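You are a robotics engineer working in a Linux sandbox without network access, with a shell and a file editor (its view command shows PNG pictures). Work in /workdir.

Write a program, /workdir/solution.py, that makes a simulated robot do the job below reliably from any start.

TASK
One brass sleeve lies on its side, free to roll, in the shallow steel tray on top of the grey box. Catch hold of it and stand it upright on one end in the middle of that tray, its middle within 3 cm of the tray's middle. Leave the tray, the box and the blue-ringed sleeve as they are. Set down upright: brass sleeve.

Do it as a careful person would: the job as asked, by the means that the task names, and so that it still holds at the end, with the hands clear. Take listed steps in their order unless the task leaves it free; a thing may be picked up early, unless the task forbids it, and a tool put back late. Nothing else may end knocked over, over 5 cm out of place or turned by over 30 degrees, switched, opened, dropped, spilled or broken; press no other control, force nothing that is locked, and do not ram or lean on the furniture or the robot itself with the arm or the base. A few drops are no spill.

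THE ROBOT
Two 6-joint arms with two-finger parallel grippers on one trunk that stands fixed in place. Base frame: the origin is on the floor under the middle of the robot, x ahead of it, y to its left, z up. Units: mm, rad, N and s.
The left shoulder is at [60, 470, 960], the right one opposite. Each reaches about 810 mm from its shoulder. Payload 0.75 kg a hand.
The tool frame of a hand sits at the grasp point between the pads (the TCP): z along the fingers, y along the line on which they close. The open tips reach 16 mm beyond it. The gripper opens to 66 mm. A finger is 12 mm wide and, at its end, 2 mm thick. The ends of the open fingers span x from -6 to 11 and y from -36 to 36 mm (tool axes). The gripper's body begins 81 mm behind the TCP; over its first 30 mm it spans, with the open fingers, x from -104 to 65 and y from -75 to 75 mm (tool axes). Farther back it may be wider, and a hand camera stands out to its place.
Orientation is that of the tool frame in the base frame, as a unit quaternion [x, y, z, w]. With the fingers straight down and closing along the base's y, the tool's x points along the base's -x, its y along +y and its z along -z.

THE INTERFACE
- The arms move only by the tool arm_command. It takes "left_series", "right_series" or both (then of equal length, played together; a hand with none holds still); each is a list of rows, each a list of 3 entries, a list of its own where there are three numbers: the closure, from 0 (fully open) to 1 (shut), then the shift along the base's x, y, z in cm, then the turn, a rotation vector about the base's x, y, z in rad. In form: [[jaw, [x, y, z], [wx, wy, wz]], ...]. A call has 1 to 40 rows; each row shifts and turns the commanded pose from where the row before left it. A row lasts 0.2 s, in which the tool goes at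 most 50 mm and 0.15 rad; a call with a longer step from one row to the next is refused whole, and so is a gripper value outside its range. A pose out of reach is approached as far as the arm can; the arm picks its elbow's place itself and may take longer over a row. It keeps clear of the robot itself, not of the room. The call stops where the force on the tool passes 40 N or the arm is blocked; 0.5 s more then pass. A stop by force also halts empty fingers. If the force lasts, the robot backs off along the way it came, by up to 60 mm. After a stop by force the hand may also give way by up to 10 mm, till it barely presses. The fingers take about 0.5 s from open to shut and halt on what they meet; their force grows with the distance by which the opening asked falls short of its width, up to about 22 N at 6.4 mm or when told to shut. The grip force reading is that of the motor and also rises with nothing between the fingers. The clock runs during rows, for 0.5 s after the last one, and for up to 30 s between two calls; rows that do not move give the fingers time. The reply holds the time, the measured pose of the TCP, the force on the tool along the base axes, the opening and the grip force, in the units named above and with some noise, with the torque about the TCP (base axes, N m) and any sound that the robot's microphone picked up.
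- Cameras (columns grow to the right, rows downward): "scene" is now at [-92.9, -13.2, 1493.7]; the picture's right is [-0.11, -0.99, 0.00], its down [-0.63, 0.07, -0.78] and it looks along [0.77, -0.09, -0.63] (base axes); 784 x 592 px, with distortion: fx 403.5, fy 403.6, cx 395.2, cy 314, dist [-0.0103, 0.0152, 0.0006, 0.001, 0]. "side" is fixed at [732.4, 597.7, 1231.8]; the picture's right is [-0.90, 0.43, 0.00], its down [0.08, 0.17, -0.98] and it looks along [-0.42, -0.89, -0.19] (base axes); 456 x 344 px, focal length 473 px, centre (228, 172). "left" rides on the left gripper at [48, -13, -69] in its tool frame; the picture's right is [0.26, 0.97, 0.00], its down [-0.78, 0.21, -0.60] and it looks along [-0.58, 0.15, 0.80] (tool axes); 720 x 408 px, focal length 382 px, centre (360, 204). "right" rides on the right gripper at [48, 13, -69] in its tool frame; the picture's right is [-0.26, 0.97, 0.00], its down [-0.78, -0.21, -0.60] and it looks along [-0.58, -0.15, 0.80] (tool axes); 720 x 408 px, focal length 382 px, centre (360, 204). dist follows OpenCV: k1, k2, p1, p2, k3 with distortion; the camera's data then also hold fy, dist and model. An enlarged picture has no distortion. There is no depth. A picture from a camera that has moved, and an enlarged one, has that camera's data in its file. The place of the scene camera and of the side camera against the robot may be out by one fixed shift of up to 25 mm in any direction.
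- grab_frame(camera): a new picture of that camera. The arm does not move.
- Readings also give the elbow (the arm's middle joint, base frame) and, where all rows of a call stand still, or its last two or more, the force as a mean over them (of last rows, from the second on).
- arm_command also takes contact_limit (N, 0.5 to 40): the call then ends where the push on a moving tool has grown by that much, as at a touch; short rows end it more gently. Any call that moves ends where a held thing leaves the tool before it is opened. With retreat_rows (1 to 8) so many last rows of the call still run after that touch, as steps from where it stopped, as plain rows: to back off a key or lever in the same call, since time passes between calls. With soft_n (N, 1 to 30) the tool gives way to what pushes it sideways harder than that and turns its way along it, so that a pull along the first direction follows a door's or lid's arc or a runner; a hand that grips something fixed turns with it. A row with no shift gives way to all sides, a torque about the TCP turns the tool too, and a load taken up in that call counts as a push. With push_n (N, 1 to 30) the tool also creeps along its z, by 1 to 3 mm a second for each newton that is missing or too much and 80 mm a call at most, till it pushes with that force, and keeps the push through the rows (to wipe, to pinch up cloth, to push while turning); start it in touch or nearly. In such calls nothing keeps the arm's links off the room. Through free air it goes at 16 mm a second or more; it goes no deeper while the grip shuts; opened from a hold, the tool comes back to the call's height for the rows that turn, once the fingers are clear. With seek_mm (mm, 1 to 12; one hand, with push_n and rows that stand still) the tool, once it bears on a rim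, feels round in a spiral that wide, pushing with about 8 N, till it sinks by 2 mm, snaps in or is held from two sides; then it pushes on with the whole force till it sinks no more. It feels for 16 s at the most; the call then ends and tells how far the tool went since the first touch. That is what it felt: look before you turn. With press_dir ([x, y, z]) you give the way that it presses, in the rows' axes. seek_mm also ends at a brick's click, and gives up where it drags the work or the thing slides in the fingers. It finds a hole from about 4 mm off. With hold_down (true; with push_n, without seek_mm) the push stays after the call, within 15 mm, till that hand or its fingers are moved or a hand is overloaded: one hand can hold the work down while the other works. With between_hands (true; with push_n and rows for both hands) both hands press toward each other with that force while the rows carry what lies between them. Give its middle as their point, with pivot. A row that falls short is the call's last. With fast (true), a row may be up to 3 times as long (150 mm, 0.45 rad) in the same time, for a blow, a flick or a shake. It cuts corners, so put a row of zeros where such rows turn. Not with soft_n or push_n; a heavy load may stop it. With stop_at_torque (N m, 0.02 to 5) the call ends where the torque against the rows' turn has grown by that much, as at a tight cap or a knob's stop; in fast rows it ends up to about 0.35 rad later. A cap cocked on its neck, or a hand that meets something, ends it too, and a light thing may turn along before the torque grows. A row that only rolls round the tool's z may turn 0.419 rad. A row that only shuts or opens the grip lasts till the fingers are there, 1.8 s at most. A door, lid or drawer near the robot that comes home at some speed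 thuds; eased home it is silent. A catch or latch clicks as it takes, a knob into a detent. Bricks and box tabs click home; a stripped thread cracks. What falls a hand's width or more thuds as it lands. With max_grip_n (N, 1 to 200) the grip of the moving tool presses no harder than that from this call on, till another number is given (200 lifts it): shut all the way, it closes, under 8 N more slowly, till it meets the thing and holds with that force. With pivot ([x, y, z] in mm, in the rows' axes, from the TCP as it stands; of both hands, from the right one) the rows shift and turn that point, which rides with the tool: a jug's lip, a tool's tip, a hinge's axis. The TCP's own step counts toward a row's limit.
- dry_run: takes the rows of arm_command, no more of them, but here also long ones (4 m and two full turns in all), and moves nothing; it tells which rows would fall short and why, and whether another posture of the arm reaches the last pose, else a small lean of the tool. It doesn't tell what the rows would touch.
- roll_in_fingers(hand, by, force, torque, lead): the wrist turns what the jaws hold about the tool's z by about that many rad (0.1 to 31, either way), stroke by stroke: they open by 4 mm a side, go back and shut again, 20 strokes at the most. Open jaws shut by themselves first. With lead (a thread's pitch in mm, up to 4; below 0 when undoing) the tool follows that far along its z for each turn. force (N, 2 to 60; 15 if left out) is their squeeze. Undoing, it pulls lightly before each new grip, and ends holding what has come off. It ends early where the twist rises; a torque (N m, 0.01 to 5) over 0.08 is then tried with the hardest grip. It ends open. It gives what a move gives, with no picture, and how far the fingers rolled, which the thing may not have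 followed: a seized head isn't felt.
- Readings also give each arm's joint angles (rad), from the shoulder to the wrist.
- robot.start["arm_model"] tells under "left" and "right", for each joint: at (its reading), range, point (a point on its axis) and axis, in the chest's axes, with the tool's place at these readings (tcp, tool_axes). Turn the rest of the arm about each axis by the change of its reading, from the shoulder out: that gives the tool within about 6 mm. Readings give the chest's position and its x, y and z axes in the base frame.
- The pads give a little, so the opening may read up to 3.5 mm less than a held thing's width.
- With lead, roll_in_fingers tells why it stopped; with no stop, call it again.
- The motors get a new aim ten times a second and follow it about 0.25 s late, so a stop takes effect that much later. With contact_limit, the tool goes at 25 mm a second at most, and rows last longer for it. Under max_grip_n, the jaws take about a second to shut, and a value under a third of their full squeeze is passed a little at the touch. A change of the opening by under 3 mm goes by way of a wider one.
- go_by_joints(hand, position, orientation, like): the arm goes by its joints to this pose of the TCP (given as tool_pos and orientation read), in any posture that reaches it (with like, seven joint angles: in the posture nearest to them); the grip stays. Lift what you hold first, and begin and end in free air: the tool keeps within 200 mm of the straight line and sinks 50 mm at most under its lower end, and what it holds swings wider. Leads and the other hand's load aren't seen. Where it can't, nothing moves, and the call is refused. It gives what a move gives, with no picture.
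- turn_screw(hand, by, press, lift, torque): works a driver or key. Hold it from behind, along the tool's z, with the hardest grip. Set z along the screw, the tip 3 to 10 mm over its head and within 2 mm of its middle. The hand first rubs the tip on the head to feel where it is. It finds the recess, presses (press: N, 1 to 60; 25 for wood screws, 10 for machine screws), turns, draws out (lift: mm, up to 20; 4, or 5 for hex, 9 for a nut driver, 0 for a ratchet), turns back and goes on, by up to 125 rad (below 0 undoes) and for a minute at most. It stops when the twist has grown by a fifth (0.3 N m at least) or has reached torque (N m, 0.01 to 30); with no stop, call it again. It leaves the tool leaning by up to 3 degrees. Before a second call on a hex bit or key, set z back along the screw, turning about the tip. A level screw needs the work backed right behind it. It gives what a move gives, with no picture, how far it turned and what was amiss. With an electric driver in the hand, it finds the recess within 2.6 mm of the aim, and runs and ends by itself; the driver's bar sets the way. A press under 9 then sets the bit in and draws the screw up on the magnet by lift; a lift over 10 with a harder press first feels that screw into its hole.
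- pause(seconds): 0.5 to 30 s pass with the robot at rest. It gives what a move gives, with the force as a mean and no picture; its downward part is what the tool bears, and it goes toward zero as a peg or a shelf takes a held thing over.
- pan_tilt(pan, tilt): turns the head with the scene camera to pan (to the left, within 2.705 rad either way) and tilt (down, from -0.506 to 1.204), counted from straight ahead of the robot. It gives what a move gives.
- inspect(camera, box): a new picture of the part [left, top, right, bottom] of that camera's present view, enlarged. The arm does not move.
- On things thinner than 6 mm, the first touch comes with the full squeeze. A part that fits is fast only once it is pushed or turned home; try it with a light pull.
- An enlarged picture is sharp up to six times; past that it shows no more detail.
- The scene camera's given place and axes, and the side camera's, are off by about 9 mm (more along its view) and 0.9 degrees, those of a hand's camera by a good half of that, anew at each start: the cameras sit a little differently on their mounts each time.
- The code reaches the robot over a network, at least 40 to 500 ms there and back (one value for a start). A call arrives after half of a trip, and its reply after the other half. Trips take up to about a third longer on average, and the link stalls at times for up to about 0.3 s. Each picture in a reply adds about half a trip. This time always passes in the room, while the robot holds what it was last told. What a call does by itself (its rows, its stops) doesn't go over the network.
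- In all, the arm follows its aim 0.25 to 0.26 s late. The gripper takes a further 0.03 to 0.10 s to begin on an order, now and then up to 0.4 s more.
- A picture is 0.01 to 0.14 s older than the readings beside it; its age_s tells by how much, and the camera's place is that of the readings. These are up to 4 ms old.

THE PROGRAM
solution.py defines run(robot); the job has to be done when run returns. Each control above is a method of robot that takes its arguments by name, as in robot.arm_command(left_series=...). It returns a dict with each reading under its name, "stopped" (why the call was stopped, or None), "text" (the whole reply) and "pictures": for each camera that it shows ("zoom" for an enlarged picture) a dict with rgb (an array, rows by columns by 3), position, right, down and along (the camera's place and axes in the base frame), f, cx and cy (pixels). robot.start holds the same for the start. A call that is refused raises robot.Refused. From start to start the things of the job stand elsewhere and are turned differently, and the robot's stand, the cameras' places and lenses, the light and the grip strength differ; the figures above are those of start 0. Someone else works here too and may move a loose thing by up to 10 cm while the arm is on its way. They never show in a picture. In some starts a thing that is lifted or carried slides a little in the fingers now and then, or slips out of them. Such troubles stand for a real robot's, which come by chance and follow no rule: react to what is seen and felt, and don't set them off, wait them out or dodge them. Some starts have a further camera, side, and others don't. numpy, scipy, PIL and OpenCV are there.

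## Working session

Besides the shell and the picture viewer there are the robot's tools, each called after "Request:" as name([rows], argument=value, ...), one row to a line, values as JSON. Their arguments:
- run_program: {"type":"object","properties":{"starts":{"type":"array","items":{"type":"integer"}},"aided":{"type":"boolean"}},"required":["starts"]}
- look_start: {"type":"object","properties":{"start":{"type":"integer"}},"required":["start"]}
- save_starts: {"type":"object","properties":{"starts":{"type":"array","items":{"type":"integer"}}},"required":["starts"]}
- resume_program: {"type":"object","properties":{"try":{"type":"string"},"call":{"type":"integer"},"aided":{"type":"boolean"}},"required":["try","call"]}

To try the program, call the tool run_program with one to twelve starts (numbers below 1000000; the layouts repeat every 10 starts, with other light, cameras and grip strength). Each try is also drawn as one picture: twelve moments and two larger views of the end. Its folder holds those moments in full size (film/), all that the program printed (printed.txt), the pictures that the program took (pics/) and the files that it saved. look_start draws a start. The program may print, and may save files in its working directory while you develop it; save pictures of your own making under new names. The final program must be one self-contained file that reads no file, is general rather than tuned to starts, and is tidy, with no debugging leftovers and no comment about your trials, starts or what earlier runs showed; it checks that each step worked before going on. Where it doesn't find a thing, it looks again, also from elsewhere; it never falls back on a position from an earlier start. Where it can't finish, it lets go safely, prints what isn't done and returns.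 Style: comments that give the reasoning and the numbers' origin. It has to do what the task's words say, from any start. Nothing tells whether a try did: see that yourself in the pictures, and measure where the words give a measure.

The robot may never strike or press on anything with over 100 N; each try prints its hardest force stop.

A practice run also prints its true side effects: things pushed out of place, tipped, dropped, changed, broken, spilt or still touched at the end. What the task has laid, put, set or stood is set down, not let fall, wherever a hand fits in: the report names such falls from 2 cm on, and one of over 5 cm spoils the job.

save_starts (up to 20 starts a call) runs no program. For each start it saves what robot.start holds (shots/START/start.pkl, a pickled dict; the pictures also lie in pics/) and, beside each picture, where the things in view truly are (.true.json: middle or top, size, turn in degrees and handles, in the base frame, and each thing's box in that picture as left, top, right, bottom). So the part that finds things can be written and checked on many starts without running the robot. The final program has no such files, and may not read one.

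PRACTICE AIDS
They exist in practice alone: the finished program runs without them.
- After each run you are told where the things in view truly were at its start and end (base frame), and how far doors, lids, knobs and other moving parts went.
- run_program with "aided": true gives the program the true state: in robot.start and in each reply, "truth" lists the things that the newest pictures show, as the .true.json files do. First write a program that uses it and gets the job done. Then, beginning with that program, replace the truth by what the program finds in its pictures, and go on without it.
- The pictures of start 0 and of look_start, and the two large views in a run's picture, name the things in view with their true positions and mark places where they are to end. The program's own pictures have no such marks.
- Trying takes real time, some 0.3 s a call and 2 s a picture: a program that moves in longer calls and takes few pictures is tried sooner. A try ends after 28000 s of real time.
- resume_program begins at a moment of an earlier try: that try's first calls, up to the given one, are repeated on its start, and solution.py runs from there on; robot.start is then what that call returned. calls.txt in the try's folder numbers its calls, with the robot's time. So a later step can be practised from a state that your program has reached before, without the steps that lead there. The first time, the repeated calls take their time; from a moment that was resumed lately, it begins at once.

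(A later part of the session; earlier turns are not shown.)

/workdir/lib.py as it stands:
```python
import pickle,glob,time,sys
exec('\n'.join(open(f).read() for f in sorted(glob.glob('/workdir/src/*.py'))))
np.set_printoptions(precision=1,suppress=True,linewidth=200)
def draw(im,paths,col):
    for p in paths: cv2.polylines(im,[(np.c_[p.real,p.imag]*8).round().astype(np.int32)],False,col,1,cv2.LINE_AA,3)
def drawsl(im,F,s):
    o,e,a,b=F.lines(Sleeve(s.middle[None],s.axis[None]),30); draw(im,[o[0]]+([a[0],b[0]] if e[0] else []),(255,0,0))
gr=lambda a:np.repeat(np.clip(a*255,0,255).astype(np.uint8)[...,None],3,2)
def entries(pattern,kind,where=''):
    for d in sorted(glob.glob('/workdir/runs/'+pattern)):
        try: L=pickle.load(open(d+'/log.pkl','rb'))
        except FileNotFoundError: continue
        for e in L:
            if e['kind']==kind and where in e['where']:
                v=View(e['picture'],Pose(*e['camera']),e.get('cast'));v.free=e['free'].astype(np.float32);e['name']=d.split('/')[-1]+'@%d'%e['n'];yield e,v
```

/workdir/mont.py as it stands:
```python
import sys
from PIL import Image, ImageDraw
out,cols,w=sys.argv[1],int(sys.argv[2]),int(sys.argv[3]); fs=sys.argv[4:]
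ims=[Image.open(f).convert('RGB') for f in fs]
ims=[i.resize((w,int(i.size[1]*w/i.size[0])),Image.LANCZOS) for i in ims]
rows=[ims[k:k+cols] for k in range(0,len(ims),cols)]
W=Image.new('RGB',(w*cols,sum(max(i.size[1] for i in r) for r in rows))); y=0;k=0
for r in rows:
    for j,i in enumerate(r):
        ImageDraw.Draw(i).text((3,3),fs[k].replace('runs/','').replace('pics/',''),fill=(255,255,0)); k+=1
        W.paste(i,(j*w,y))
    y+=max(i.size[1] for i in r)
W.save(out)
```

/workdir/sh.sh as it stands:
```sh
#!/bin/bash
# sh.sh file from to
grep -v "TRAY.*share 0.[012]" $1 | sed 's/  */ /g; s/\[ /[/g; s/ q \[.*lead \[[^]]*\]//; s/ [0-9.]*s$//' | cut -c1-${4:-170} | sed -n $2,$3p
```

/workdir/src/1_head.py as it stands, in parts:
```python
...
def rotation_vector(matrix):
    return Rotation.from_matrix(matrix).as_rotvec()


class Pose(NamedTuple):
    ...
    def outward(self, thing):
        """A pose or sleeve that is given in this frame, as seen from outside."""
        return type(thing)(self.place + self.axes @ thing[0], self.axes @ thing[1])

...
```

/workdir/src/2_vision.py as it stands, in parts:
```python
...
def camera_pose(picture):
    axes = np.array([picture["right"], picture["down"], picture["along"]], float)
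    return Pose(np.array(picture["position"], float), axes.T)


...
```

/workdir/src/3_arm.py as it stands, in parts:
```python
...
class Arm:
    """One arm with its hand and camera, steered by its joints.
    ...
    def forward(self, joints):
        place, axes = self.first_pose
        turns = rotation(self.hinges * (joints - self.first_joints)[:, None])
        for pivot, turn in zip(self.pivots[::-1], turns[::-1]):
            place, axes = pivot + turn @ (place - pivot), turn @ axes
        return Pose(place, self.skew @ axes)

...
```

```bash
cd /workdir && python summ.py 016; ./sh.sh runs/016_start22/printed.txt 1 70 200; python mont.py pics/m.png 2 700 runs/016_start20/fit_062.jpg runs/016_start20/fit_063.jpg
```

```text
016_start20 @[-55. 0. 27.]tilt 90 yaw -1 | @[-55. 0. 27.]tilt 90 yaw -87 | left heading -1 slope 48 lean -6 clear 7.6 stretch 0.938 | H[5.2 0. 10.3]50 t89 | !42 turn_upright/carry stopped in row 5 (left hand): the force on the tool passed i | H[5.6 -0. 10.4]52 t3 | @[-3. 2. 34.]tilt 1 yaw -13 | @[-3. 2. 34.]tilt 90 yaw -87 | Done. | END [-3. 2. 34.] tilt 0.0 | min shares 0.30 0.38 0.56 0.55 0.67 looks 9
016_start21 @[-55. 0. 27.]tilt 90 yaw -0 | left heading -0 slope 48 lean 0 clear 9.8 stretch 0.910 | H[10.9 0.3 5.5]49 t90 | H[11.2 0.4 5.8]50 t2 | @[1. 0. 34.]tilt 1 yaw -42 | Done. | END [1. 0. 34.] tilt 0.0 | min shares 0.42 0.56 0.47 0.63 0.54 looks 5
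016_start22 @[-55. 0. 27.]tilt 90 yaw 0 | right heading 0 slope 48 lean 0 clear 9.8 stretch 0.932 | !25 lift/settle stopped in row 5 (right hand): the force on the tool passed  | H[7.7 -0.3 6.5]48 t90 | !31 turn_upright/carry stopped in row 7 (right hand): the force on the tool passed  | !34 turn_upright/carry stopped in row 7 (right hand): the force on the tool passed  | !38 turn_upright/carry stopped in row 7 (right hand): the force on the tool passed  | H[7.9 -0.3 6.6]48 t1 | @[-4. -1. 34.]tilt 0 yaw -90 | Done. | END [-4. -1. 34.] tilt 0.0 | min shares 0.30 0.56 0.44 0.58 0.43 looks 6
016_start23 @[-55. 0. 27.]tilt 89 yaw 1 | right heading 1 slope 48 lean 0 clear 9.8 stretch 0.894 | H[9.2 -0.2 6.3]50 t90 | H[9.2 -0.2 6.3]50 t1 | @[0. -7. 34.]tilt 1 yaw -56 | Done. | END [0. -7. 34.] tilt 0.0 | min shares 0.38 0.60 0.57 0.69 0.69 looks 6
016_start24 @[-55. 0. 27.]tilt 90 yaw 1 | left heading 1 slope 48 lean 0 clear 9.8 stretch 0.931 | H[6.4 0.1 9.1]47 t89 | !33 turn_upright/carry stopped in row 4 (left hand): the force on the tool passed i | H[6.8 0. 9.4]47 t1 | @[2. 2. 34.]tilt 1 yaw 71 | Done. | END [2. 2. 34.] tilt 0.0 | min shares 0.30 0.58 0.57 0.64 0.58 looks 5
016_start25 @[-55. 0. 27.]tilt 90 yaw -1 | left heading -1 slope 48 lean -9 clear 6.1 stretch 0.937 | H[10.6 0. 5.9]47 t88 | !22 turn_upright/carry stopped in row 10 (left hand): the held thing left the tool; | !23 turn_upright/carry/set_jaws stopped in row 1 (left hand): the held thing left the tool;  | Setback: slipped out of the fingers. | @[54. 59. 27.]tilt 90 yaw -62 | left heading -62 slope 48 lean 9 clear 6.1 stretch 0.961 | H[5.9 -0.3 8.5]46 t90 | H[4.5 -0.1 12.9]44 t9 | @[9. -2. 34.]tilt 1 yaw 36 | Done. | END [9. -2. 34.] tilt 0.0 | min shares 0.35 0.52 0.61 0.50 0.52 looks 11
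016_start26 @[-55. 0. 27.]tilt 90 yaw -1 | left heading -1 slope 48 lean 0 clear 9.8 stretch 0.866 | H[8.2 0.4 7.6]48 t90 | H[8.5 0.4 7.5]47 t2 | @[-2. 1. 34.]tilt 0 yaw 9 | Done. | END [-2. 1. 34.] tilt 0.0 | min shares 0.32 0.62 0.62 0.63 0.50 looks 5
016_start27 @[-55. 0. 27.]tilt 90 yaw 0 | @[-55. 0. 27.]tilt 0 yaw -40 | left heading 0 slope 48 lean 0 clear 9.8 stretch 0.816 | H[7.2 0.2 8. ]48 t90 | H[2.2 0.1 20.1]46 t3 | H[2.1 0.1 20.7]47 t1 | @[1. 1. 34.]tilt 0 yaw 89 | Done. | END [1. 1. 34.] tilt 0.0 | min shares 0.33 0.10 0.62 0.59 0.59 looks 5
016_start28 @[-55. 0. 27.]tilt 90 yaw 0 | left heading 0 slope 48 lean 0 clear 9.8 stretch 0.874 | H[7.5 0. 7.7]50 t90 | H[8. 0. 7.6]49 t0 | @[0. 2. 34.]tilt 0 yaw -11 | Done. | END [0. 2. 34.] tilt 0.0 | min shares 0.37 0.61 0.56 0.59 0.61 looks 5
016_start29 @[-55. 0. 27.]tilt 89 yaw -1 | left heading -1 slope 51 lean -12 clear 4.1 stretch 0.952 | H[7.3 0.2 8.1]51 t89 | H[7.5 0.2 8.4]50 t1 | @[1. 2. 34.]tilt 1 yaw 33 | Done. | END [1. 2. 34.] tilt 0.0 | min shares 0.30 0.50 0.46 0.53 0.56 looks 9
 1 2.0 l park [273.8 287.7 1136.6] miss [3.8 -2.3 -3.4] F17 o 66.0 
 2 4.2 r park [274.8 -287. 1140.8] miss [4.8 2.9 0.8] F18 o 66.0 
 @5 TRAY [388. -28.5 1075.1] err [-132. -34.5 92.1] turn [0.1 -0.3 0.6] share 0.30
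 @5 TRAY [525.8 -9.5 979. ] err [5.8 -15.5 -4. ] turn [0. -0. 0.5] share 0.60
 @5 TRAY [525.8 -9.5 978.9] err [5.8 -15.5 -4.1] turn [0.1 -0. 0.5] share 0.60
 @5 IN_TRAY [469.7 -10.2 1005.6] tilt 90 yaw 0 rel [-56.1 -0.2 26.7] relerr [-1.1 -0.2 -0.3] share 0.56 TRUE [-55. 0. 27.] tilt 90 err [4.7 -16.2 -4.4]
The sleeve lies 56 mm from the tray's middle.
 GRIP right heading 0 slope 48 lean 0 clear 9.8 stretch 0.932
 7 21.1 r look_over [407.6 -69.2 1163.1] miss [-9.3 -2.9 8.3] F5 o 66.0 
 CAM [-9.6 0.3 6. ] share 0.44
 @8 NEAR [460.2 5.5 990.7] tilt 86 yaw -3 tool [-138.4 -62. 122.8] drift [-9.5 15.7 -14.9] share 0.69 TRUE [-55. 0. 27.] tilt 90 err [-4.8 -0.5 -19.3]
 @8 TRAY [512.9 4.3 961.2] err [-7.1 -1.7 -21.8] turn [4.1 3.7 -2.5] share 0.48
 OVER tray err [2.5 -10.3 -19.5] skew [-4. -3.8 2.9]
 9 24.7 r take [428.3 -6.7 1050.3] miss [7.9 -2.8 -4.1] F33 o 66.0 
 10 25.7 r take/settle [423.5 -5.9 1054.6] miss [3.1 -2. 0.2] F34 o 66.0 
 @11 NEAR [464.8 0.1 997.5] tilt 89 yaw -0 tool [-6.9 -7.5 70. ] drift [-3.1 3.9 8. ] share 0.60 TRUE [-55. 0. 27.] tilt 90 err [-0.2 -5.9 -12.5]
 12 27.2 r take/settle [417. 1.3 1063.1] miss [-0.3 0.8 0.6] F35 o 66.0 
 @13 NEAR [465.5 0.1 997.7] tilt 89 yaw 0 tool [-7.3 0.8 81.1] drift [0.7 -0.1 0.2] share 0.64 TRUE [-55. 0. 27.] tilt 90 err [0.5 -5.9 -12.3]
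 14 29.3 r take [430.1 0.8 1030.7] miss [-2.9 0.8 -6. ] F12 o 66.0 
 15 30.3 r take/settle [432.2 -1. 1032. ] miss [-0.8 -1. -4.6] F24 o 66.0 
 16 31.2 r take/settle [433. -0. 1039.8] miss [0. -0. 3.2] F11 o 66.0 
 @17 NEAR [464.7 -0.9 997.7] tilt 90 yaw -0 tool [-4.8 1.2 52.5] drift [-0.8 -1. -0. ] share 0.60 TRUE [-55. 0. 27.] tilt 90 err [-0.3 -6.9 -12.3]
 18 33.7 r take [440.8 -1.3 1028.9] miss [-0.9 -0.5 8.7] F16 o 66.0 
 19 35.1 r take/settle [441.5 0.5 1021.5] miss [-0.2 1.3 1.3] F11 o 66.0 
 @20 NEAR [465.2 -1.4 999. ] tilt 90 yaw -0 tool [2.4 2.4 32.6] drift [0.5 -0.5 1.3] share 0.58 TRUE [-55. 0. 27.] tilt 90 err [0.2 -7.4 -11. ]
 21 38.0 r take [452.8 -3.1 999.5] miss [-1.5 -1.8 -1.1] F9 o 66.0 
 22 38.9 r take/settle [454.4 -2. 998.9] miss [0.2 -0.7 -1.8] F9 o 66.0 
 @23 NEAR [465.4 -2.1 998.9] tilt 90 yaw -1 tool [8.2 0.1 7.3] drift [0.1 -0.7 -0.1] share 0.65 TRUE [-55. 0. 27.] tilt 90 err [0.4 -8.1 -11.1]
 24 41.8 r take/set_jaws [455.9 -1.8 997.9] miss [1.5 0.2 -1. ] F23 o 53.2 
 25 43.8 r lift/settle [458.9 0. 1017.4] miss [-1.9 2.1 -16.8] F12 o 53.2 stopped in row 5 (right hand): the force on the tool passed its limit at 40 N (the readings are from after the stop); the comm
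 26 45.2 r lift/settle/set_jaws [458.7 0. 1016.9] miss [-0.2 -0. -0.5] F18 o 53.2 
 27 46.4 r lift/settle [458.4 1.2 1021.8] miss [-2.4 3.2 -12.4] F22 o 53.2 
 28 47.5 r lift/settle [462.1 -2.8 1029.9] miss [1.2 -0.8 -4.3] F18 o 53.2 
 29 48.5 r lift/settle [462.6 -3. 1033.2] miss [1.8 -1. -1. ] F13 o 53.2 
 @30 IN_FINGERS [7.7 -0.3 6.5] tilt 89 yaw -1 swivel 48 share 0.64 TRUE [-48. -3. 62.] tilt 90 err [0.7 -5.8 -11.3]
 STAND [522.7 -3.8 1045.2] heading 12 slope 42 tilt 0 stretch 0.965
 31 52.4 r turn_upright/carry [474.1 -2.4 1053. ] miss [-3.6 0.8 16.8] F3 o 53.2 stopped in row 7 (right hand): the force on the tool passed its limit at 40 N (the readings are from after the stop); t
 32 53.8 r turn_upright/carry/set_jaws [474.1 -2.3 1052.4] miss [0. 0.1 -0.6] F5 o 53.2 
 33 54.9 r turn_upright/carry [476. -2.7 1030.4] miss [-1.6 0.5 -5.8] F16 o 53.2 
 34 57.4 r turn_upright/carry [490.8 -3.8 1040. ] miss [-1.9 -0.4 0.8] F10 o 53.2 stopped in row 7 (right hand): the force on the tool passed its limit at 40 N (the readings are from after the stop); 
 35 58.8 r turn_upright/carry/set_jaws [490.7 -4. 1039.3] miss [-0.1 -0.2 -0.8] F7 o 53.2 
 36 59.7 r turn_upright/carry [490.8 -2.7 1031.7] miss [-1.9 0.7 -7.5] F19 o 53.2 
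 37 61.7 r turn_upright/carry [507.8 -3.4 1041.1] miss [0. 0.2 -1.2] F18 o 53.2 
 38 63.9 r turn_upright/carry [520.9 -5.2 1047.6] miss [-1.9 -1.4 2.2] F27 o 53.2 stopped in row 7 (right hand): the force on the tool passed its limit at 40 N (the readings are from after the stop); 
 39 65.3 r turn_upright/carry/set_jaws [521.3 -4.9 1046.3] miss [0.4 0.3 -1.3] F11 o 53.2 
 40 66.2 r turn_upright/carry [523.9 -1.7 1025.9] miss [1.1 2.1 -19.4] F31 o 53.2 
 41 67.4 r turn_upright/carry/settle [522.9 -3.3 1045.2] miss [0.2 0.5 -0.1] F28 o 53.2 
 @42 IN_FINGERS [7.9 -0.3 6.6] tilt 1 yaw -75 swivel 48 share 0.43 TRUE [-3. -4. 59.] tilt 1 err [5.6 -5.9 -7.1]
 STAND [522.9 -3.9 1045.5] heading 9 slope 42 tilt 0 stretch 0.977
 43 69.8 r set_down [523.2 -2.5 1045.7] miss [0.3 0.8 4.5] F26 o 53.2 
 44 71.0 r set_down [523.6 -4. 1037.5] miss [0.7 -0.7 -4.2] F30 o 53.2 
 45 72.2 r set_down [523.2 -4.8 1031.4] miss [0.3 -1.6 -2.1] F31 o 53.2 
 46 73.4 r set_down [523.6 -4.4 1030.1] miss [0.7 -1.1 2.7] F24 o 53.2 
 47 74.5 r set_down [523.2 -3.8 1028.8] miss [0.3 -0.5 2.7] F20 o 53.2 
 48 75.7 r set_down [523. -3.1 1024.6] miss [0.1 0.1 -0.2] F27 o 53.2 
 49 76.9 r set_down [522.3 -1.8 1021.5] miss [-0.6 1.5 0.9] F33 o 53.2 
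 50 78.0 r set_down [522.1 -2.8 1021. ] miss [-0.8 0.5 3.4] F37 o 53.2 
 51 79.2 r set_down [522.2 -2.6 1020.9] miss [-0.7 0.7 3.9] F11 o 53.2 
 52 81.8 r set_down/set_jaws [522.2 -2.6 1020.9] miss [-0. 0. -0.] F16 o 66.0 
 53 83.2 r withdraw [521.3 -3.1 1037. ] miss [-0.9 -0.5 -8.9] F7 o 66.0 
 54 85.8 r withdraw [474.1 -12.9 1106.3] miss [3.5 0.4 2.1] F11 o 66.0 
 55 89.1 r park [268.3 -290.4 1160.3] miss [-1.7 -0.4 20.2] F17 o 66.0 
 @58 TRAY [458.2 -22. 1043.6] err [-61.8 -28. 60.6] turn [-0.1 -0. 0.3] share 0.34
 @58 TRAY [525.7 -9.6 979.1] err [5.7 -15.6 -3.9] turn [0.2 0. 0.4] share 0.60
 @58 TRAY [525.7 -9.6 979.1] err [5.7 -15.6 -3.9] turn [0.2 -0. 0.4] share 0.60
 @58 IN_TRAY [520.6 -11.1 1012.6] tilt 0 yaw -90 rel [-5.1 -1.4 33.5] relerr [-1.1 -0.4 -0.5] share 0.59 TRUE [-4. -1. 34.] tilt 0 err [4.6 -16.1 -4.4]
The sleeve stands 5 mm from the tray's middle.
Done.
END [-4. -1. 34.] tilt 0.0
 
```

View /workdir/pics/m.png

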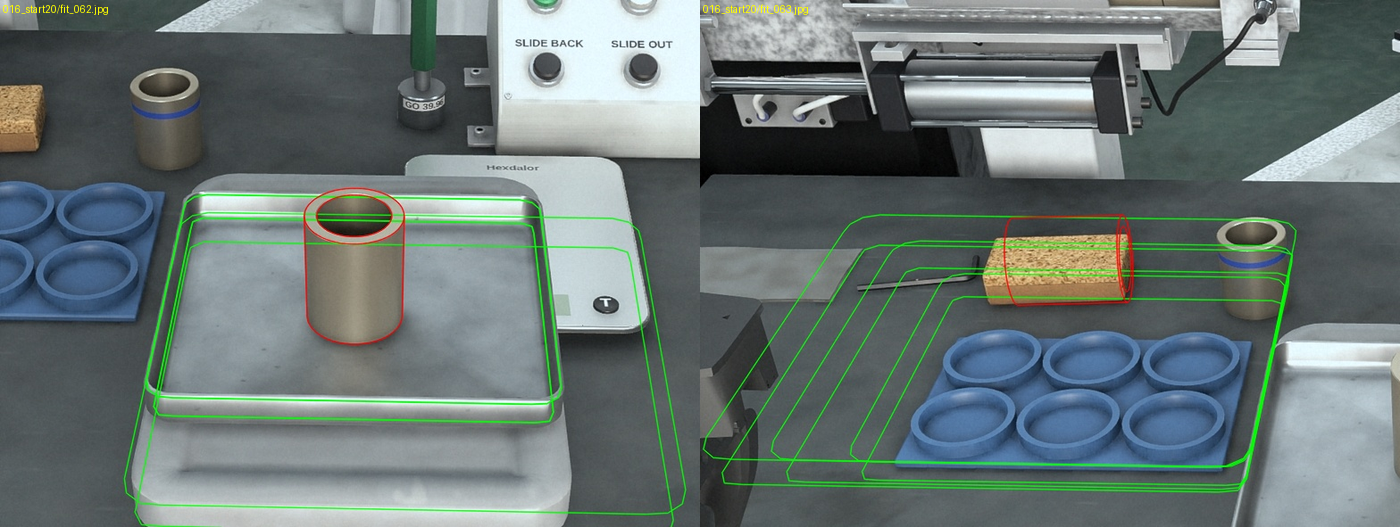

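```bash
cd /workdir && grep -E "^ *(2[1-9]|3[0-9]|4[0-4]) " runs/016_start22/printed.txt | sed 's/  */ /g' | cut -c1-420; echo; grep -E "^ *(3[5-9]|4[0-7]) " runs/016_start20/printed.txt | sed 's/  */ /g' | cut -c1-200;echo;  grep -E "^ *(2[5-9]|3[0-7]) " runs/016_start24/printed.txt | sed 's/  */ /g' | cut -c1-200
```

```text
 21 38.0 r take [452.8 -3.1 999.5] miss [-1.5 -1.8 -1.1] q [1.044 0.689 0.871 -0.586 1.253 -1.920] lead [ -2 -10 35 -19 -54 23] F9 o 66.0 
 22 38.9 r take/settle [454.4 -2. 998.9] miss [ 0.2 -0.7 -1.8] q [1.042 0.691 0.871 -0.586 1.243 -1.922] lead [ 0 -12 35 -23 -56 27] F9 o 66.0 
 24 41.8 r take/set_jaws [455.9 -1.8 997.9] miss [ 1.5 0.2 -1. ] q [1.042 0.693 0.874 -0.595 1.236 -1.916] lead [ 0 -14 32 -14 -49 21] F23 o 53.2 
 25 43.8 r lift/settle [ 458.9 0. 1017.4] miss [ -1.9 2.1 -16.8] q [1.035 0.716 0.763 -0.565 1.306 -1.984] lead [ -2 -35 30 -31 -58 21] F12 o 53.2 stopped in row 5 (right hand): the force on the tool passed its limit at 40 N (the readings are from after the stop); the commanded pose is now the measured one
 26 45.2 r lift/settle/set_jaws [ 458.7 0. 1016.9] miss [-0.2 -0. -0.5] q [1.035 0.716 0.764 -0.564 1.306 -1.984] lead [ 0 0 -1 -1 0 0] F18 o 53.2 
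 27 46.4 r lift/settle [ 458.4 1.2 1021.8] miss [ -2.4 3.2 -12.4] q [1.037 0.716 0.750 -0.565 1.312 -1.991] lead [ -4 -23 8 -8 -8 0] F22 o 53.2 
 28 47.5 r lift/settle [ 462.1 -2.8 1029.9] miss [ 1.2 -0.8 -4.3] q [1.031 0.716 0.726 -0.571 1.332 -2.005] lead [ -2 -23 -6 -8 1 3] F18 o 53.2 
 29 48.5 r lift/settle [ 462.6 -3. 1033.2] miss [ 1.8 -1. -1. ] q [1.031 0.716 0.717 -0.574 1.337 -2.002] lead [ 1 -23 -10 -4 6 2] F13 o 53.2 
 31 52.4 r turn_upright/carry [ 474.1 -2.4 1053. ] miss [-3.6 0.8 16.8] q [1.014 0.723 0.651 -0.569 1.333 -1.311] lead [ -8 -30 55 1 -45 32] F3 o 53.2 stopped in row 7 (right hand): the force on the tool passed its limit at 40 N (the readings are from after the stop); the commanded pose is now the measured one
 32 53.8 r turn_upright/carry/set_jaws [ 474.1 -2.3 1052.4] miss [ 0. 0.1 -0.6] q [1.014 0.724 0.651 -0.569 1.333 -1.311] lead [ 0 -1 0 0 0 0] F5 o 53.2 
 33 54.9 r turn_upright/carry [ 476. -2.7 1030.4] miss [-1.6 0.5 -5.8] q [1.009 0.724 0.719 -0.569 1.288 -1.278] lead [-4 -8 -2 5 -6 -3] F16 o 53.2 
 34 57.4 r turn_upright/carry [ 490.8 -3.8 1040. ] miss [-1.9 -0.4 0.8] q [0.983 0.730 0.686 -0.555 1.258 -0.562] lead [ -8 -22 30 5 -42 1] F10 o 53.2 stopped in row 7 (right hand): the force on the tool passed its limit at 40 N (the readings are from after the stop); the commanded pose is now the measured one
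 35 58.8 r turn_upright/carry/set_jaws [ 490.7 -4. 1039.3] miss [-0.1 -0.2 -0.8] q [0.983 0.730 0.688 -0.555 1.258 -0.562] lead [ 0 0 -2 0 0 0] F7 o 53.2 
 36 59.7 r turn_upright/carry [ 490.8 -2.7 1031.7] miss [-1.9 0.7 -7.5] q [0.983 0.731 0.710 -0.555 1.239 -0.560] lead [ -4 -15 8 0 -17 1] F19 o 53.2 
 37 61.7 r turn_upright/carry [ 507.8 -3.4 1041.1] miss [ 0. 0.2 -1.2] q [0.958 0.731 0.700 -0.560 1.180 0.168] lead [ -9 -30 31 14 -38 -1] F18 o 53.2 
 38 63.9 r turn_upright/carry [ 520.9 -5.2 1047.6] miss [-1.9 -1.4 2.2] q [0.929 0.744 0.658 -0.520 1.161 0.862] lead [ -10 -58 104 -5 -110 29] F27 o 53.2 stopped in row 7 (right hand): the force on the tool passed its limit at 40 N (the readings are from after the stop); the commanded pose is now the measured one
 39 65.3 r turn_upright/carry/set_jaws [ 521.3 -4.9 1046.3] miss [ 0.4 0.3 -1.3] q [0.929 0.745 0.661 -0.522 1.157 0.866] lead [ 0 -1 -3 2 4 -4] F11 o 53.2 
 40 66.2 r turn_upright/carry [ 523.9 -1.7 1025.9] miss [ 1.1 2.1 -19.4] q [0.929 0.745 0.733 -0.543 1.087 0.899] lead [ -1 -29 -3 4 2 -7] F31 o 53.2 
 41 67.4 r turn_upright/carry/settle [ 522.9 -3.3 1045.2] miss [ 0.2 0.5 -0.1] q [0.929 0.745 0.670 -0.529 1.138 0.866] lead [ -1 -29 -3 4 5 1] F28 o 53.2 
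 43 69.8 r set_down [ 523.2 -2.5 1045.7] miss [0.3 0.8 4.5] q [0.929 0.745 0.670 -0.529 1.133 0.869] lead [ -1 -29 9 1 3 5] F26 o 53.2 
 44 71.0 r set_down [ 523.6 -4. 1037.5] miss [ 0.7 -0.7 -4.2] q [0.927 0.745 0.693 -0.531 1.124 0.881] lead [ 1 -29 -3 0 11 -4] F30 o 53.2 

 35 70.2 l take/set_jaws [ 500.6 19.2 1010.9] miss [ 0.2 -0.2 0.8] q [0.935 0.672 0.871 -0.504 1.122 -2.030] lead [ -2 -21 32 -18 -50 21] F3 o 53.9 
 36 72.2 l lift/settle [ 504.9 19.5 1040.1] miss [-0.6 0. -7.1] q [0.925 0.684 0.754 -0.471 1.196 -2.098] lead [ -1 -33 35 -24 -62 21] F37 o 53.8 
 37 73.5 l lift/settle [ 505.6 18.9 1043.8] miss [ 0.1 -0.5 -3.3] q [0.925 0.686 0.740 -0.471 1.201 -2.101] lead [ 0 -35 29 -28 -56 20] F34 o 53.8 
 39 78.3 l turn_upright/carry [ 523.3 18.2 1046.4] miss [ 1.4 -1.8 -0. ] q [0.888 0.691 0.735 -0.426 1.126 -1.396] lead [ 2 -40 37 -36 -50 33] F8 o 53.8 
 40 80.6 l turn_upright/carry [ 539.5 20. 1037.2] miss [ 1.3 -1. -11.9] q [0.853 0.693 0.773 -0.391 1.033 -0.663] lead [ 6 -47 14 -43 -26 35] F9 o 53.8 
 41 83.0 l turn_upright/carry [ 554. 21.3 1038.1] miss [ -0.6 -0.9 -13.7] q [0.826 0.691 0.794 -0.372 0.951 0.065] lead [ 4 -52 -17 -36 -5 33] F14 o 53.8 
 42 84.8 l turn_upright/carry [ 562.5 22.1 1038.8] miss [ -2.9 -0.8 -14.7] q [0.810 0.691 0.805 -0.360 0.902 0.401] lead [ -3 -57 -48 -19 2 180] F9 o 53.8 stopped in row 5 (left hand): the force on th
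 43 86.5 l turn_upright/carry/set_jaws [ 562.4 22.2 1038.3] miss [-0.1 0.1 -0.4] q [0.810 0.691 0.806 -0.360 0.902 0.400] lead [ 0 0 -1 0 0 1] F7 o 53.8 
 44 88.0 l turn_upright/carry [ 562.4 22. 1047.5] miss [-2.9 -0.9 -5.9] q [0.810 0.691 0.778 -0.353 0.922 0.548] lead [ -7 -5 -3 10 -12 1] F24 o 53.8 
 45 89.3 l turn_upright/carry/settle [ 564.7 22.5 1055.7] miss [-0.5 -0.3 2.3] q [0.805 0.689 0.761 -0.344 0.923 0.550] lead [ -9 -3 -1 13 -14 -4] F37 o 53.8 
 47 93.6 l set_down [ 566.3 22.4 1056.8] miss [ 1.6 -0.1 5.1] q [0.803 0.693 0.752 -0.342 0.923 0.550] lead [ -6 -7 20 7 -22 2] F6 o 53.8 

 26 47.7 l take/set_jaws [ 480.4 4.6 1007.1] miss [ 0.4 0. -0.6] q [1.019 0.721 0.826 -0.658 1.210 -2.014] lead [ -1 -32 56 -10 -58 25] F15 o 53.2 
 27 49.4 l lift/settle [ 484.2 3.5 1034.6] miss [-1.2 -1.4 -8.7] q [1.011 0.731 0.717 -0.628 1.267 -2.096] lead [ -2 -44 59 -23 -66 34] F33 o 53.2 
 28 50.5 l lift/settle [ 485. 3.5 1041.9] miss [-0.4 -1.4 -1.4] q [1.011 0.737 0.684 -0.628 1.286 -2.100] lead [ -3 -50 66 -26 -68 34] F33 o 53.2 
 30 54.3 l turn_upright/carry [ 503.3 4.8 1042.8] miss [ 0.9 0.2 -2. ] q [0.965 0.742 0.667 -0.559 1.227 -1.379] lead [ 3 -55 75 -45 -72 48] F12 o 53.2 
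 31 56.8 l turn_upright/carry [ 520.7 3.4 1030.4] miss [ 0.9 -2.3 -17.2] q [0.929 0.742 0.716 -0.525 1.115 -0.616] lead [ 5 -60 32 -50 -33 40] F11 o 53.2 
 32 58.9 l turn_upright/carry [ 537.9 7.2 1036.6] miss [ 0.6 0.4 -13.9] q [0.894 0.742 0.709 -0.496 1.058 0.129] lead [ 5 -65 -1 -37 -15 30] F14 o 53.2 
 33 60.3 l turn_upright/carry [ 543.1 6.8 1036.9] miss [ -5.8 -0.7 -15.5] q [0.881 0.740 0.716 -0.475 1.025 0.351] lead [ -8 -68 -35 -16 -20 296] F3 o 53.2 stopped in row 4 (left hand): the force on t
 34 61.8 l turn_upright/carry/set_jaws [ 543.1 6.8 1035.2] miss [ 0. -0. -1.7] q [0.881 0.742 0.717 -0.475 1.025 0.349] lead [ 0 -2 -1 0 0 2] F3 o 53.2 
 35 63.5 l turn_upright/carry [ 546.6 6.5 1048.3] miss [-2.3 -1. -4.1] q [0.876 0.749 0.668 -0.464 1.042 0.611] lead [ -8 -12 14 10 -22 6] F38 o 53.2 
 36 64.6 l turn_upright/carry/settle [ 548.3 7.8 1049.7] miss [-0.5 0.4 -2.6] q [0.871 0.750 0.661 -0.456 1.044 0.616] lead [ -9 -13 8 17 -24 0] F30 o 53.2 
```

```bash
cd /workdir && for s in 24 21; do grep -E "^ *[0-9]+ +[0-9.]+ [lr] " runs/016_start$s/printed.txt | sed 's/  */ /g; s/\[ /[/g; s/ o [0-9.]*//' | cut -c1-170 | grep -v set_down; echo; done; sed -n 1,8p runs/016_start24/calls.txt | cut -c1-500
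```

```text
 1 2.3 l park [273.2 288. 1141. ] miss [3.2 -2. 1. ] q [0.703 -0.227 1.545 0.005 1.827 0.707] lead [5 -15 18 -4 -6 1] F15 
 2 4.4 r park [272.4 -287.2 1140.1] miss [2.4 2.8 0.1] q [0.707 -0.229 1.550 0.005 1.822 0.705] lead [1 -13 12 -4 -1 2] F16 
 7 20.9 l look_over [425.8 75.8 1151. ] miss [-4.7 1.6 6.5] q [1.107 0.164 1.485 -1.175 0.960 -1.747] lead [-5 -10 44 -43 -43 45] F5 
 9 24.6 l take [456.9 8.2 1067.9] miss [7.8 3.1 -2.1] q [1.065 0.745 0.579 -0.672 1.466 -2.100] lead [-1 -39 78 -8 -60 36] F31 
 10 25.7 l take/settle [451.4 6.5 1070.9] miss [2.2 1.5 1. ] q [1.066 0.766 0.513 -0.637 1.515 -2.133] lead [2 -60 121 -5 -87 44] F30 
 12 28.2 l take [453.4 2. 1018.9] miss [-4.2 -1.9 -24.8] q [1.061 0.728 0.752 -0.632 1.351 -2.053] lead [-3 -77 82 -13 -76 29] F33 
 13 29.9 l take/settle [458. 3.8 1043.2] miss [0.4 -0.1 -0.5] q [1.054 0.724 0.686 -0.632 1.381 -2.080] lead [-1 -73 75 -18 -68 31] F10 
 15 32.5 l take [465.9 3.9 1036. ] miss [-1.4 -0.3 8. ] q [1.042 0.723 0.717 -0.637 1.335 -2.066] lead [-3 -69 92 -21 -80 41] F21 
 16 34.0 l take/settle [468.3 4.6 1026.2] miss [1. 0.4 -1.9] q [1.038 0.723 0.750 -0.642 1.309 -2.049] lead [-1 -69 86 -20 -74 37] F26 
 18 36.9 l take [478.4 5.6 1021.9] miss [-2. 0.9 15.1] q [1.021 0.723 0.770 -0.644 1.262 -2.035] lead [-3 -34 66 -18 -62 30] F11 
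 19 38.6 l take/settle [479.9 5.3 1012.3] miss [-0.4 0.6 5.5] q [1.018 0.721 0.806 -0.648 1.229 -2.026] lead [-4 -32 80 -18 -76 34] F8 
 20 39.9 l take/settle [480.5 5. 1003.7] miss [0.2 0.3 -3.1] q [1.016 0.723 0.829 -0.648 1.208 -2.019] lead [-3 -34 75 -19 -72 32] F9 
 21 41.1 l take/settle [480.4 5.1 1002.3] miss [0. 0.4 -4.5] q [1.016 0.723 0.833 -0.648 1.206 -2.016] lead [-2 -34 61 -19 -63 26] F12 
 22 42.4 l take/settle [480.4 5.4 1003.6] miss [0.1 0.6 -3.2] q [1.016 0.723 0.829 -0.648 1.210 -2.021] lead [0 -34 52 -20 -58 25] F21 
 23 43.5 l take/settle [481.2 4.9 1010.1] miss [0.9 0.2 3.3] q [1.016 0.723 0.810 -0.648 1.220 -2.030] lead [1 -34 62 -20 -63 33] F10 
 24 44.6 l take/settle [480. 4.6 1007.7] miss [-0.3 -0.1 0.9] q [1.018 0.723 0.817 -0.649 1.218 -2.021] lead [0 -34 65 -19 -66 32] F11 
 26 47.7 l take/set_jaws [480.4 4.6 1007.1] miss [0.4 0. -0.6] q [1.019 0.721 0.826 -0.658 1.210 -2.014] lead [-1 -32 56 -10 -58 25] F15 
 27 49.4 l lift/settle [484.2 3.5 1034.6] miss [-1.2 -1.4 -8.7] q [1.011 0.731 0.717 -0.628 1.267 -2.096] lead [-2 -44 59 -23 -66 34] F33 
 28 50.5 l lift/settle [485. 3.5 1041.9] miss [-0.4 -1.4 -1.4] q [1.011 0.737 0.684 -0.628 1.286 -2.100] lead [-3 -50 66 -26 -68 34] F33 
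 30 54.3 l turn_upright/carry [503.3 4.8 1042.8] miss [0.9 0.2 -2. ] q [0.965 0.742 0.667 -0.559 1.227 -1.379] lead [3 -55 75 -45 -72 48] F12 
 31 56.8 l turn_upright/carry [520.7 3.4 1030.4] miss [0.9 -2.3 -17.2] q [0.929 0.742 0.716 -0.525 1.115 -0.616] lead [5 -60 32 -50 -33 40] F11 
 32 58.9 l turn_upright/carry [537.9 7.2 1036.6] miss [0.6 0.4 -13.9] q [0.894 0.742 0.709 -0.496 1.058 0.129] lead [5 -65 -1 -37 -15 30] F14 
 33 60.3 l turn_upright/carry [543.1 6.8 1036.9] miss [-5.8 -0.7 -15.5] q [0.881 0.740 0.716 -0.475 1.025 0.351] lead [-8 -68 -35 -16 -20 296] F3 stopped in row 4 (left h
 34 61.8 l turn_upright/carry/set_jaws [543.1 6.8 1035.2] miss [0. -0. -1.7] q [0.881 0.742 0.717 -0.475 1.025 0.349] lead [0 -2 -1 0 0 2] F3 
 35 63.5 l turn_upright/carry [546.6 6.5 1048.3] miss [-2.3 -1. -4.1] q [0.876 0.749 0.668 -0.464 1.042 0.611] lead [-8 -12 14 10 -22 6] F38 
 36 64.6 l turn_upright/carry/settle [548.3 7.8 1049.7] miss [-0.5 0.4 -2.6] q [0.871 0.750 0.661 -0.456 1.044 0.616] lead [-9 -13 8 17 -24 0] F30 
 47 82.1 l withdraw [547.6 7.2 1043.5] miss [-0.7 1.2 -5.4] q [0.871 0.744 0.691 -0.456 1.023 0.621] lead [-8 -9 7 19 -10 -5] F19 
 48 84.8 l withdraw [504.3 20.2 1104.5] miss [5.1 -3.7 -6.7] q [0.920 0.586 0.763 -0.466 1.129 0.625] lead [-4 -43 46 14 -21 3] F29 
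 49 89.4 l park [264.3 292. 1153.4] miss [-5.7 2. 13.4] q [0.730 -0.255 1.529 -0.019 1.857 0.730] lead [-23 -23 73 29 -46 -18] F7 

 1 2.3 l park [273.7 287.2 1141. ] miss [3.7 -2.7 1. ] q [0.703 -0.225 1.543 0.007 1.827 0.710] lead [6 -18 20 -6 -6 -2] F15 
 2 4.5 r park [273.5 -287.6 1141.6] miss [3.6 2.4 1.6] q [0.703 -0.225 1.541 0.007 1.829 0.709] lead [6 -17 22 -6 -8 -1] F15 
 9 28.1 l look_over [351.1 58.4 1156.5] miss [-6.5 2.9 6.8] q [1.281 0.086 1.569 -1.194 1.051 -1.698] lead [-8 -6 40 -43 -40 43] F6 
 11 31.1 l take [396.6 8.4 1068. ] miss [6.6 4. -3.9] q [1.168 0.571 0.888 -0.709 1.422 -1.948] lead [-4 -19 38 -6 -47 20] F26 
 12 32.1 l take/settle [391.4 5.4 1071.4] miss [1.4 1.1 -0.4] q [1.168 0.576 0.852 -0.668 1.445 -1.986] lead [0 -24 47 -9 -55 28] F25 
 14 34.2 l take [398.2 -0.5 1043.1] miss [-1.8 -3.1 -3.4] q [1.157 0.578 0.944 -0.668 1.339 -1.941] lead [-3 -32 52 -16 -53 27] F14 
 15 35.2 l take/settle [399.8 3.6 1043.4] miss [-0.1 1. -3.2] q [1.154 0.578 0.944 -0.675 1.353 -1.944] lead [-3 -32 43 -16 -52 25] F13 
 17 37.4 l take [409.9 2.5 1035.7] miss [-0. -0. 4.9] q [1.136 0.578 0.974 -0.677 1.293 -1.934] lead [-3 -25 45 -16 -50 27] F12 
 18 38.5 l take/settle [409.7 2.5 1029.7] miss [-0.2 -0.1 -1. ] q [1.136 0.578 0.993 -0.679 1.279 -1.923] lead [-4 -25 42 -15 -48 22] F12 
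 20 41.1 l take [421.7 3.7 1018.9] miss [-0.3 1.3 8.4] q [1.114 0.593 1.005 -0.681 1.239 -1.920] lead [-2 -6 35 -16 -43 26] F8 
 21 42.5 l take/settle [422.1 3.1 1008.5] miss [0.1 0.7 -2. ] q [1.114 0.602 1.023 -0.686 1.223 -1.902] lead [-3 -15 45 -16 -58 21] F7 
 23 45.3 l take/set_jaws [421.6 2.7 1005.7] miss [-0.5 -0.4 -2.8] q [1.114 0.602 1.031 -0.684 1.215 -1.904] lead [-3 -15 37 -18 -50 23] F5 
 24 46.8 l lift/settle [424.1 1.7 1026.1] miss [-2.4 -1.2 -15.9] q [1.107 0.616 0.932 -0.651 1.285 -1.988] lead [-5 -29 25 -23 -50 20] F29 
 25 48.0 l lift/settle [427.4 1.7 1042.8] miss [0.8 -1.1 0.8] q [1.105 0.627 0.862 -0.653 1.330 -2.004] lead [-5 -40 48 -25 -63 27] F32 
 27 51.8 l turn_upright/carry [446.1 1.5 1043.5] miss [1.7 -0.7 -2.9] q [1.070 0.628 0.866 -0.641 1.260 -1.286] lead [1 -41 43 -39 -50 40] F8 
 28 53.8 l turn_upright/carry [462.7 2.2 1042.3] miss [1.3 -0.6 -7.7] q [1.042 0.628 0.883 -0.646 1.190 -0.534] lead [7 -42 24 -51 -28 35] F20 
 29 55.8 l turn_upright/carry [477.6 1.8 1042.2] miss [-0.8 -1.6 -11.4] q [1.021 0.627 0.906 -0.670 1.115 0.206] lead [5 -42 -14 -40 2 23] F19 
 30 57.8 l turn_upright/carry [494.8 5.1 1050.3] miss [-0.7 1.2 -6.9] q [0.993 0.627 0.899 -0.682 1.065 0.944] lead [1 -42 -37 -22 9 11] F12 
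 31 58.8 l turn_upright/carry/settle [496. 2.7 1060.4] miss [0.7 -1.2 3.3] q [0.990 0.627 0.869 -0.665 1.068 0.937] lead [1 -42 -31 -18 13 4] F11 
 46 79.0 l withdraw [496.5 4.4 1053.9] miss [0.5 1.6 -3.3] q [0.986 0.607 0.930 -0.679 1.019 0.970] lead [1 -22 -25 -6 17 8] F8 
 47 81.6 l withdraw [445. 15.4 1121.1] miss [1.2 -0.7 2.7] q [1.063 0.461 0.953 -0.681 1.159 0.960] lead [2 -27 -11 -6 14 5] F27 
 48 84.6 l park [268.4 291.3 1151.8] miss [-1.6 1.3 11.8] q [0.714 -0.244 1.524 -0.007 1.854 0.716] lead [1 -16 19 -4 -5 -3] F14 

1 2.3 s arm_command
2 4.4 s arm_command
3 5.8 s pan_tilt
4 6.0 s grab_frame
5 6.3 s inspect
6 10.7 s inspect
7 20.9 s arm_command
8 21.1 s grab_frame
```

```bash
cd /workdir && cat kin.py | head -40; ls shots/21 runs/016_start21 runs/016_start21/pics; cat > t_k.py <<'E'
from lib import *
import re
class R: start=pickle.load(open('shots/21/start.pkl','rb'))
arm=Arm(R,'left')
print(R.start['arm_model']['left'])
Q={}
for l in open('runs/016_start21/printed.txt'):
    m=re.match(r' *(\d+) +[\d.]+ l .* q \[(.*?)\] lead \[(.*?)\]',l)
    if m: Q[int(m[1])]=(np.array(m[2].split(),float),np.array(m[3].split(),float)/1000)
for e in pickle.load(open('runs/016_start21/log.pkl','rb')):
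    if e['kind'] in('near','in_fingers'):
        q,lead=Q[e['n']-1]; c=camera_pose(e['picture']); P=arm.forward(q); mine=P.outward(arm.given_mount)
        print(e['n'],c.place-mine.place,np.degrees(rotation_vector(c.axes@mine.axes.T)))
for n,(q,lead) in Q.items():
    P=arm.forward(q);A=arm.forward(q+lead); print(n,'roll %.1f'%q[5],A.place-P.place,1000*rotation_vector(A.axes@P.axes.T),'tool',1000*rotation_vector(P.axes.T@A.axes))
E
python t_k.py
```

```text
import numpy as np
from scipy.spatial.transform import Rotation as Rot
import cv2
def rot(v): return cv2.Rodrigues(np.asarray(v,float))[0]
def rotvec(R): return Rot.from_matrix(R).as_rotvec()
def unit(v): v=np.asarray(v,float); return v/np.linalg.norm(v)
UP=np.array([0,0,1.])
class Chain:
    def __init__(s,start,side):
        m=start['arm_model'][side]
        s.used=[i for i,a in enumerate(m['axis']) if np.linalg.norm(a)>.5]
        C=np.array(start['chest axes']).T; o=np.array(start['chest position'])
        s.at=np.array(m['at'])[s.used]; s.lim=np.array(m['range'])[s.used]
        s.pt=np.array(m['point'])[s.used]@C.T+o; s.ax=np.array(m['axis'])[s.used]@C.T
        s.tcp=C@m['tcp']+o; s.R=C@np.array(m['tool_axes']).T
    def fk(s,q):
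        R=np.eye(3);t=np.zeros(3);P=[];A=[]
        for p,a,d in zip(s.pt,s.ax,q-s.at):
            P.append(R@p+t);A.append(R@a)
            r=rot(a*d); t=t+R@(p-r@p); R=R@r
        p=R@s.tcp+t;A=np.array(A)
        return p,R@s.R,np.vstack([np.cross(A,p-np.array(P)).T,200*A.T])
    def ik(s,p,R,q):
        q=np.array(q,float)
        for _ in range(40):
            p0,R0,J=s.fk(q); e=np.r_[p-p0,200*rotvec(R@R0.T)]
            if np.linalg.norm(e)<.5: return q
            d=np.linalg.solve(J.T@J+25*np.eye(6),J.T@e); q+=d*min(1,.5/np.abs(d).max())
        return None
def pick_R(a,al,phi,up=1):
    d=rot(a*phi)@-UP; z=np.cos(al)*a+np.sin(al)*d; x=up*(np.sin(al)*a-np.cos(al)*d)
    return np.c_[x,np.cross(z,x),z]
runs/016_start21:
calls.txt
film
film.png
fit_005.jpg
fit_006.jpg
fit_007.jpg
fit_008.jpg
fit_010.jpg
fit_013.jpg
fit_016.jpg
fit_019.jpg
fit_022.jpg
fit_026.jpg
fit_032.jpg
fit_051.jpg
fit_052.jpg
fit_053.jpg
fit_054.jpg
log.pkl
pics
printed.txt
solution.py

runs/016_start21/pics:
000_left.json
000_left.png
000_right.json
000_right.png
000_scene.json
000_scene.png
000_side.json
000_side.png
005_scene.json
005_scene.png
006_zoom.json
006_zoom.png
007_zoom.json
007_zoom.png
009_zoom.json
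009_zoom.png
010_zoom.json
010_zoom.png
014_left.json
014_left.png
017_left.json
017_left.png
021_left.json
021_left.png
024_left.json
024_left.png
028_left.json
028_left.png
033_left.json
033_left.png
040_left.json
040_left.png
063_scene.json
063_scene.png
064_zoom.json
064_zoom.png
065_zoom.json
065_zoom.png
066_zoom.json
066_zoom.png
068_zoom.json
068_zoom.png

shots/21:
pics
start.pkl
{'at': [1.05383, 0.33336, 0.0, 0.9327, 0.00052, 1.88932, 1.05296], 'range': [[-3.05433, 3.05433], [-1.81514, 1.22173], [0.0, 0.0], [0.03491, 3.10669], [-3.05433, 3.05433], [-1.8326, 2.19911], [-3.05433, 3.05433]], 'point': [[60.0, 470.0, -48.1], [60.0, 470.0, 0.0], [60.0, 470.0, 0.0], [136.3, 335.8, 264.0], [230.6, 169.9, 324.0], [277.8, 87.0, 354.0], [277.0, 88.2, 249.3]], 'axis': [[0.0, 0.0, -1.0], [0.8693, 0.4942, 0.0], [0.0, 0.0, 0.0], [0.8693, 0.4942, 0.0], [-0.4715, 0.8293, -0.3], [0.8694, 0.4941, -0.0005], [0.0073, -0.0118, 0.9999]], 'slides': [False, False, False, False, False, False, False], 'tcp': [276.4, 89.3, 154.3], 'tool_axes': [[-1.0, 0.0002, 0.0065], [0.0003, 0.9999, 0.0118], [-0.0065, 0.0118, -0.9999]]}
10 [-1.   0.1 -0.4] [ 0.   0.  -0.1]
13 [-0.4 -0.1  0.6] [-0.1  0.  -0.1]
16 [-0.3 -0.2  0.4] [-0.  0. -0.]
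19 [-0.4 -0.1  0.2] [-0.  0.  0.]
22 [-0.4 -0.3 -0.1] [-0.1  0.1 -0. ]
26 [-0.2 -0.1  0.5] [-0.1  0.   0. ]
32 [-0.4  1.   0.1] [-0.1  0.   0.2]
1 roll 0.7 [-3.8  2.6 -0.8] [ 1.8 -6.8 -6.5] tool [-1.8 -6.8  6.5]
9 roll -1.7 [ 2.8 -0.4 -5.3] [ -8.6 -21.7 -18.6] tool [-18.4  23.3   3.7]
11 roll -1.9 [ 2.7 -1.1  0.3] [-25.4 -15.4 -11.4] tool [-26.3  15.1  -9.6]
12 roll -2.0 [ 1.3 -2.3  0.9] [-31.8 -20.4 -11.9] tool [-31.5  20.6 -12.4]
14 roll -1.9 [2.2 1.1 4. ] [-30.6 -24.   -9.4] tool [-28.8  24.5 -13. ]
15 roll -1.9 [2.7 0.2 7.2] [-36.5 -27.8 -10.6] tool [-33.8  28.3 -16.6]
17 roll -1.9 [2.3 0.3 2.4] [-28.3 -22.1  -8.6] tool [-26.5  22.6 -12.3]
18 roll -1.9 [2.6 0.6 3.2] [-26.8 -21.4 -10.3] tool [-26.5  21.9 -10. ]
20 roll -1.9 [ 2.3 -1.1 -5.4] [-14.7 -14.7  -6.8] tool [-15.3  14.9  -4.6]
21 roll -1.9 [ 2.3 -1.6 -3.2] [-21.3 -18.  -19.6] tool [-28.7  18.4   0.5]
23 roll -1.9 [ 2.8 -1.2 -0.4] [-23.3 -20.8 -13.2] tool [-25.7  21.3  -5.5]
24 roll -2.0 [ 5.4 -0.8 13.1] [-41.5 -40.2 -10.3] tool [-36.5  41.8 -19. ]
25 roll -2.0 [ 4.8  0.7 12.4] [-42.8 -43.1 -12. ] tool [-39.2  43.9 -19.2]
27 roll -1.3 [ 2.8  1.5 16.1] [-40.8 -51.7   0.1] tool [-57.6  19.7 -25.2]
28 roll -0.5 [ 0.9  2.1 24.1] [-33.4 -62.    3.4] tool [-65.4 -16.3 -20.8]
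29 roll 0.2 [ 0.8  3.7 35.8] [-42.8 -59.7  14.1] tool [-38.8 -54.1 -34.1]
30 roll 0.9 [ 1.   3.7 43. ] [-57.1 -55.7  13.5] tool [ 17.6 -65.5 -44.1]
31 roll 0.9 [-0.3  5.2 39.8] [-46.3 -48.   11.6] tool [ 14.2 -56.3 -34.9]
33 roll 0.9 [-0.8  4.2 35.1] [-37.8 -47.7   7.5] tool [ 12.3 -54.2 -26. ]
34 roll 0.9 [-1.3  3.3 33.5] [-36.9 -48.9   6.4] tool [ 12.2 -55.3 -24.3]
35 roll 0.9 [-1.8  2.1 33.1] [-37.3 -49.    6. ] tool [ 12.5 -55.5 -24.5]
36 roll 1.0 [-2.   2.3 33. ] [-38.4 -45.7   9.3] tool [ 10.9 -52.5 -27.7]
37 roll 1.0 [-1.6  1.6 35.2] [-39.  -43.7   6.4] tool [ 14.  -50.5 -26.8]
38 roll 1.0 [-1.3  2.3 31.4] [-36.3 -38.5   6.3] tool [ 13.  -45.  -25.4]
39 roll 1.0 [-0.2  2.5 35. ] [-39.2 -41.8   9.6] tool [ 11.9 -48.9 -29.1]
40 roll 1.0 [ 0.5  2.9 33. ] [-38.9 -42.6  11.1] tool [ 10.5 -49.6 -29.7]
41 roll 1.0 [ 1.4  3.7 31.8] [-37.1 -40.4  13.6] tool [  7.7 -47.1 -30.2]
42 roll 1.0 [ 1.1  4.1 28.6] [-33.6 -29.6  17.2] tool [  3.9 -35.8 -31.6]
43 roll 1.0 [ 0.6  3.4 24.9] [-35.  -22.4  21.9] tool [  2.  -29.2 -36.7]
44 roll 1.0 [ 0.9  3.5 19.9] [-32.1 -17.1  23.4] tool [ -0.2 -23.7 -36.1]
45 roll 1.0 [ 0.9  3.3 19.9] [-34.2 -17.2  24. ] tool [  0.7 -24.2 -38.2]
46 roll 1.0 [-0.2  2.7 23.2] [-31.3 -21.8  15.1] tool [  5.4 -27.8 -29.6]
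47 roll 1.0 [-2.6  5.5 19.5] [-25.4 -16.2  10.9] tool [  5.7 -21.1 -23.4]
48 roll 0.7 [-2.9  3.1 -1.1] [ 1.6 -4.  -2.9] tool [-1.6 -4.   2.9]
```

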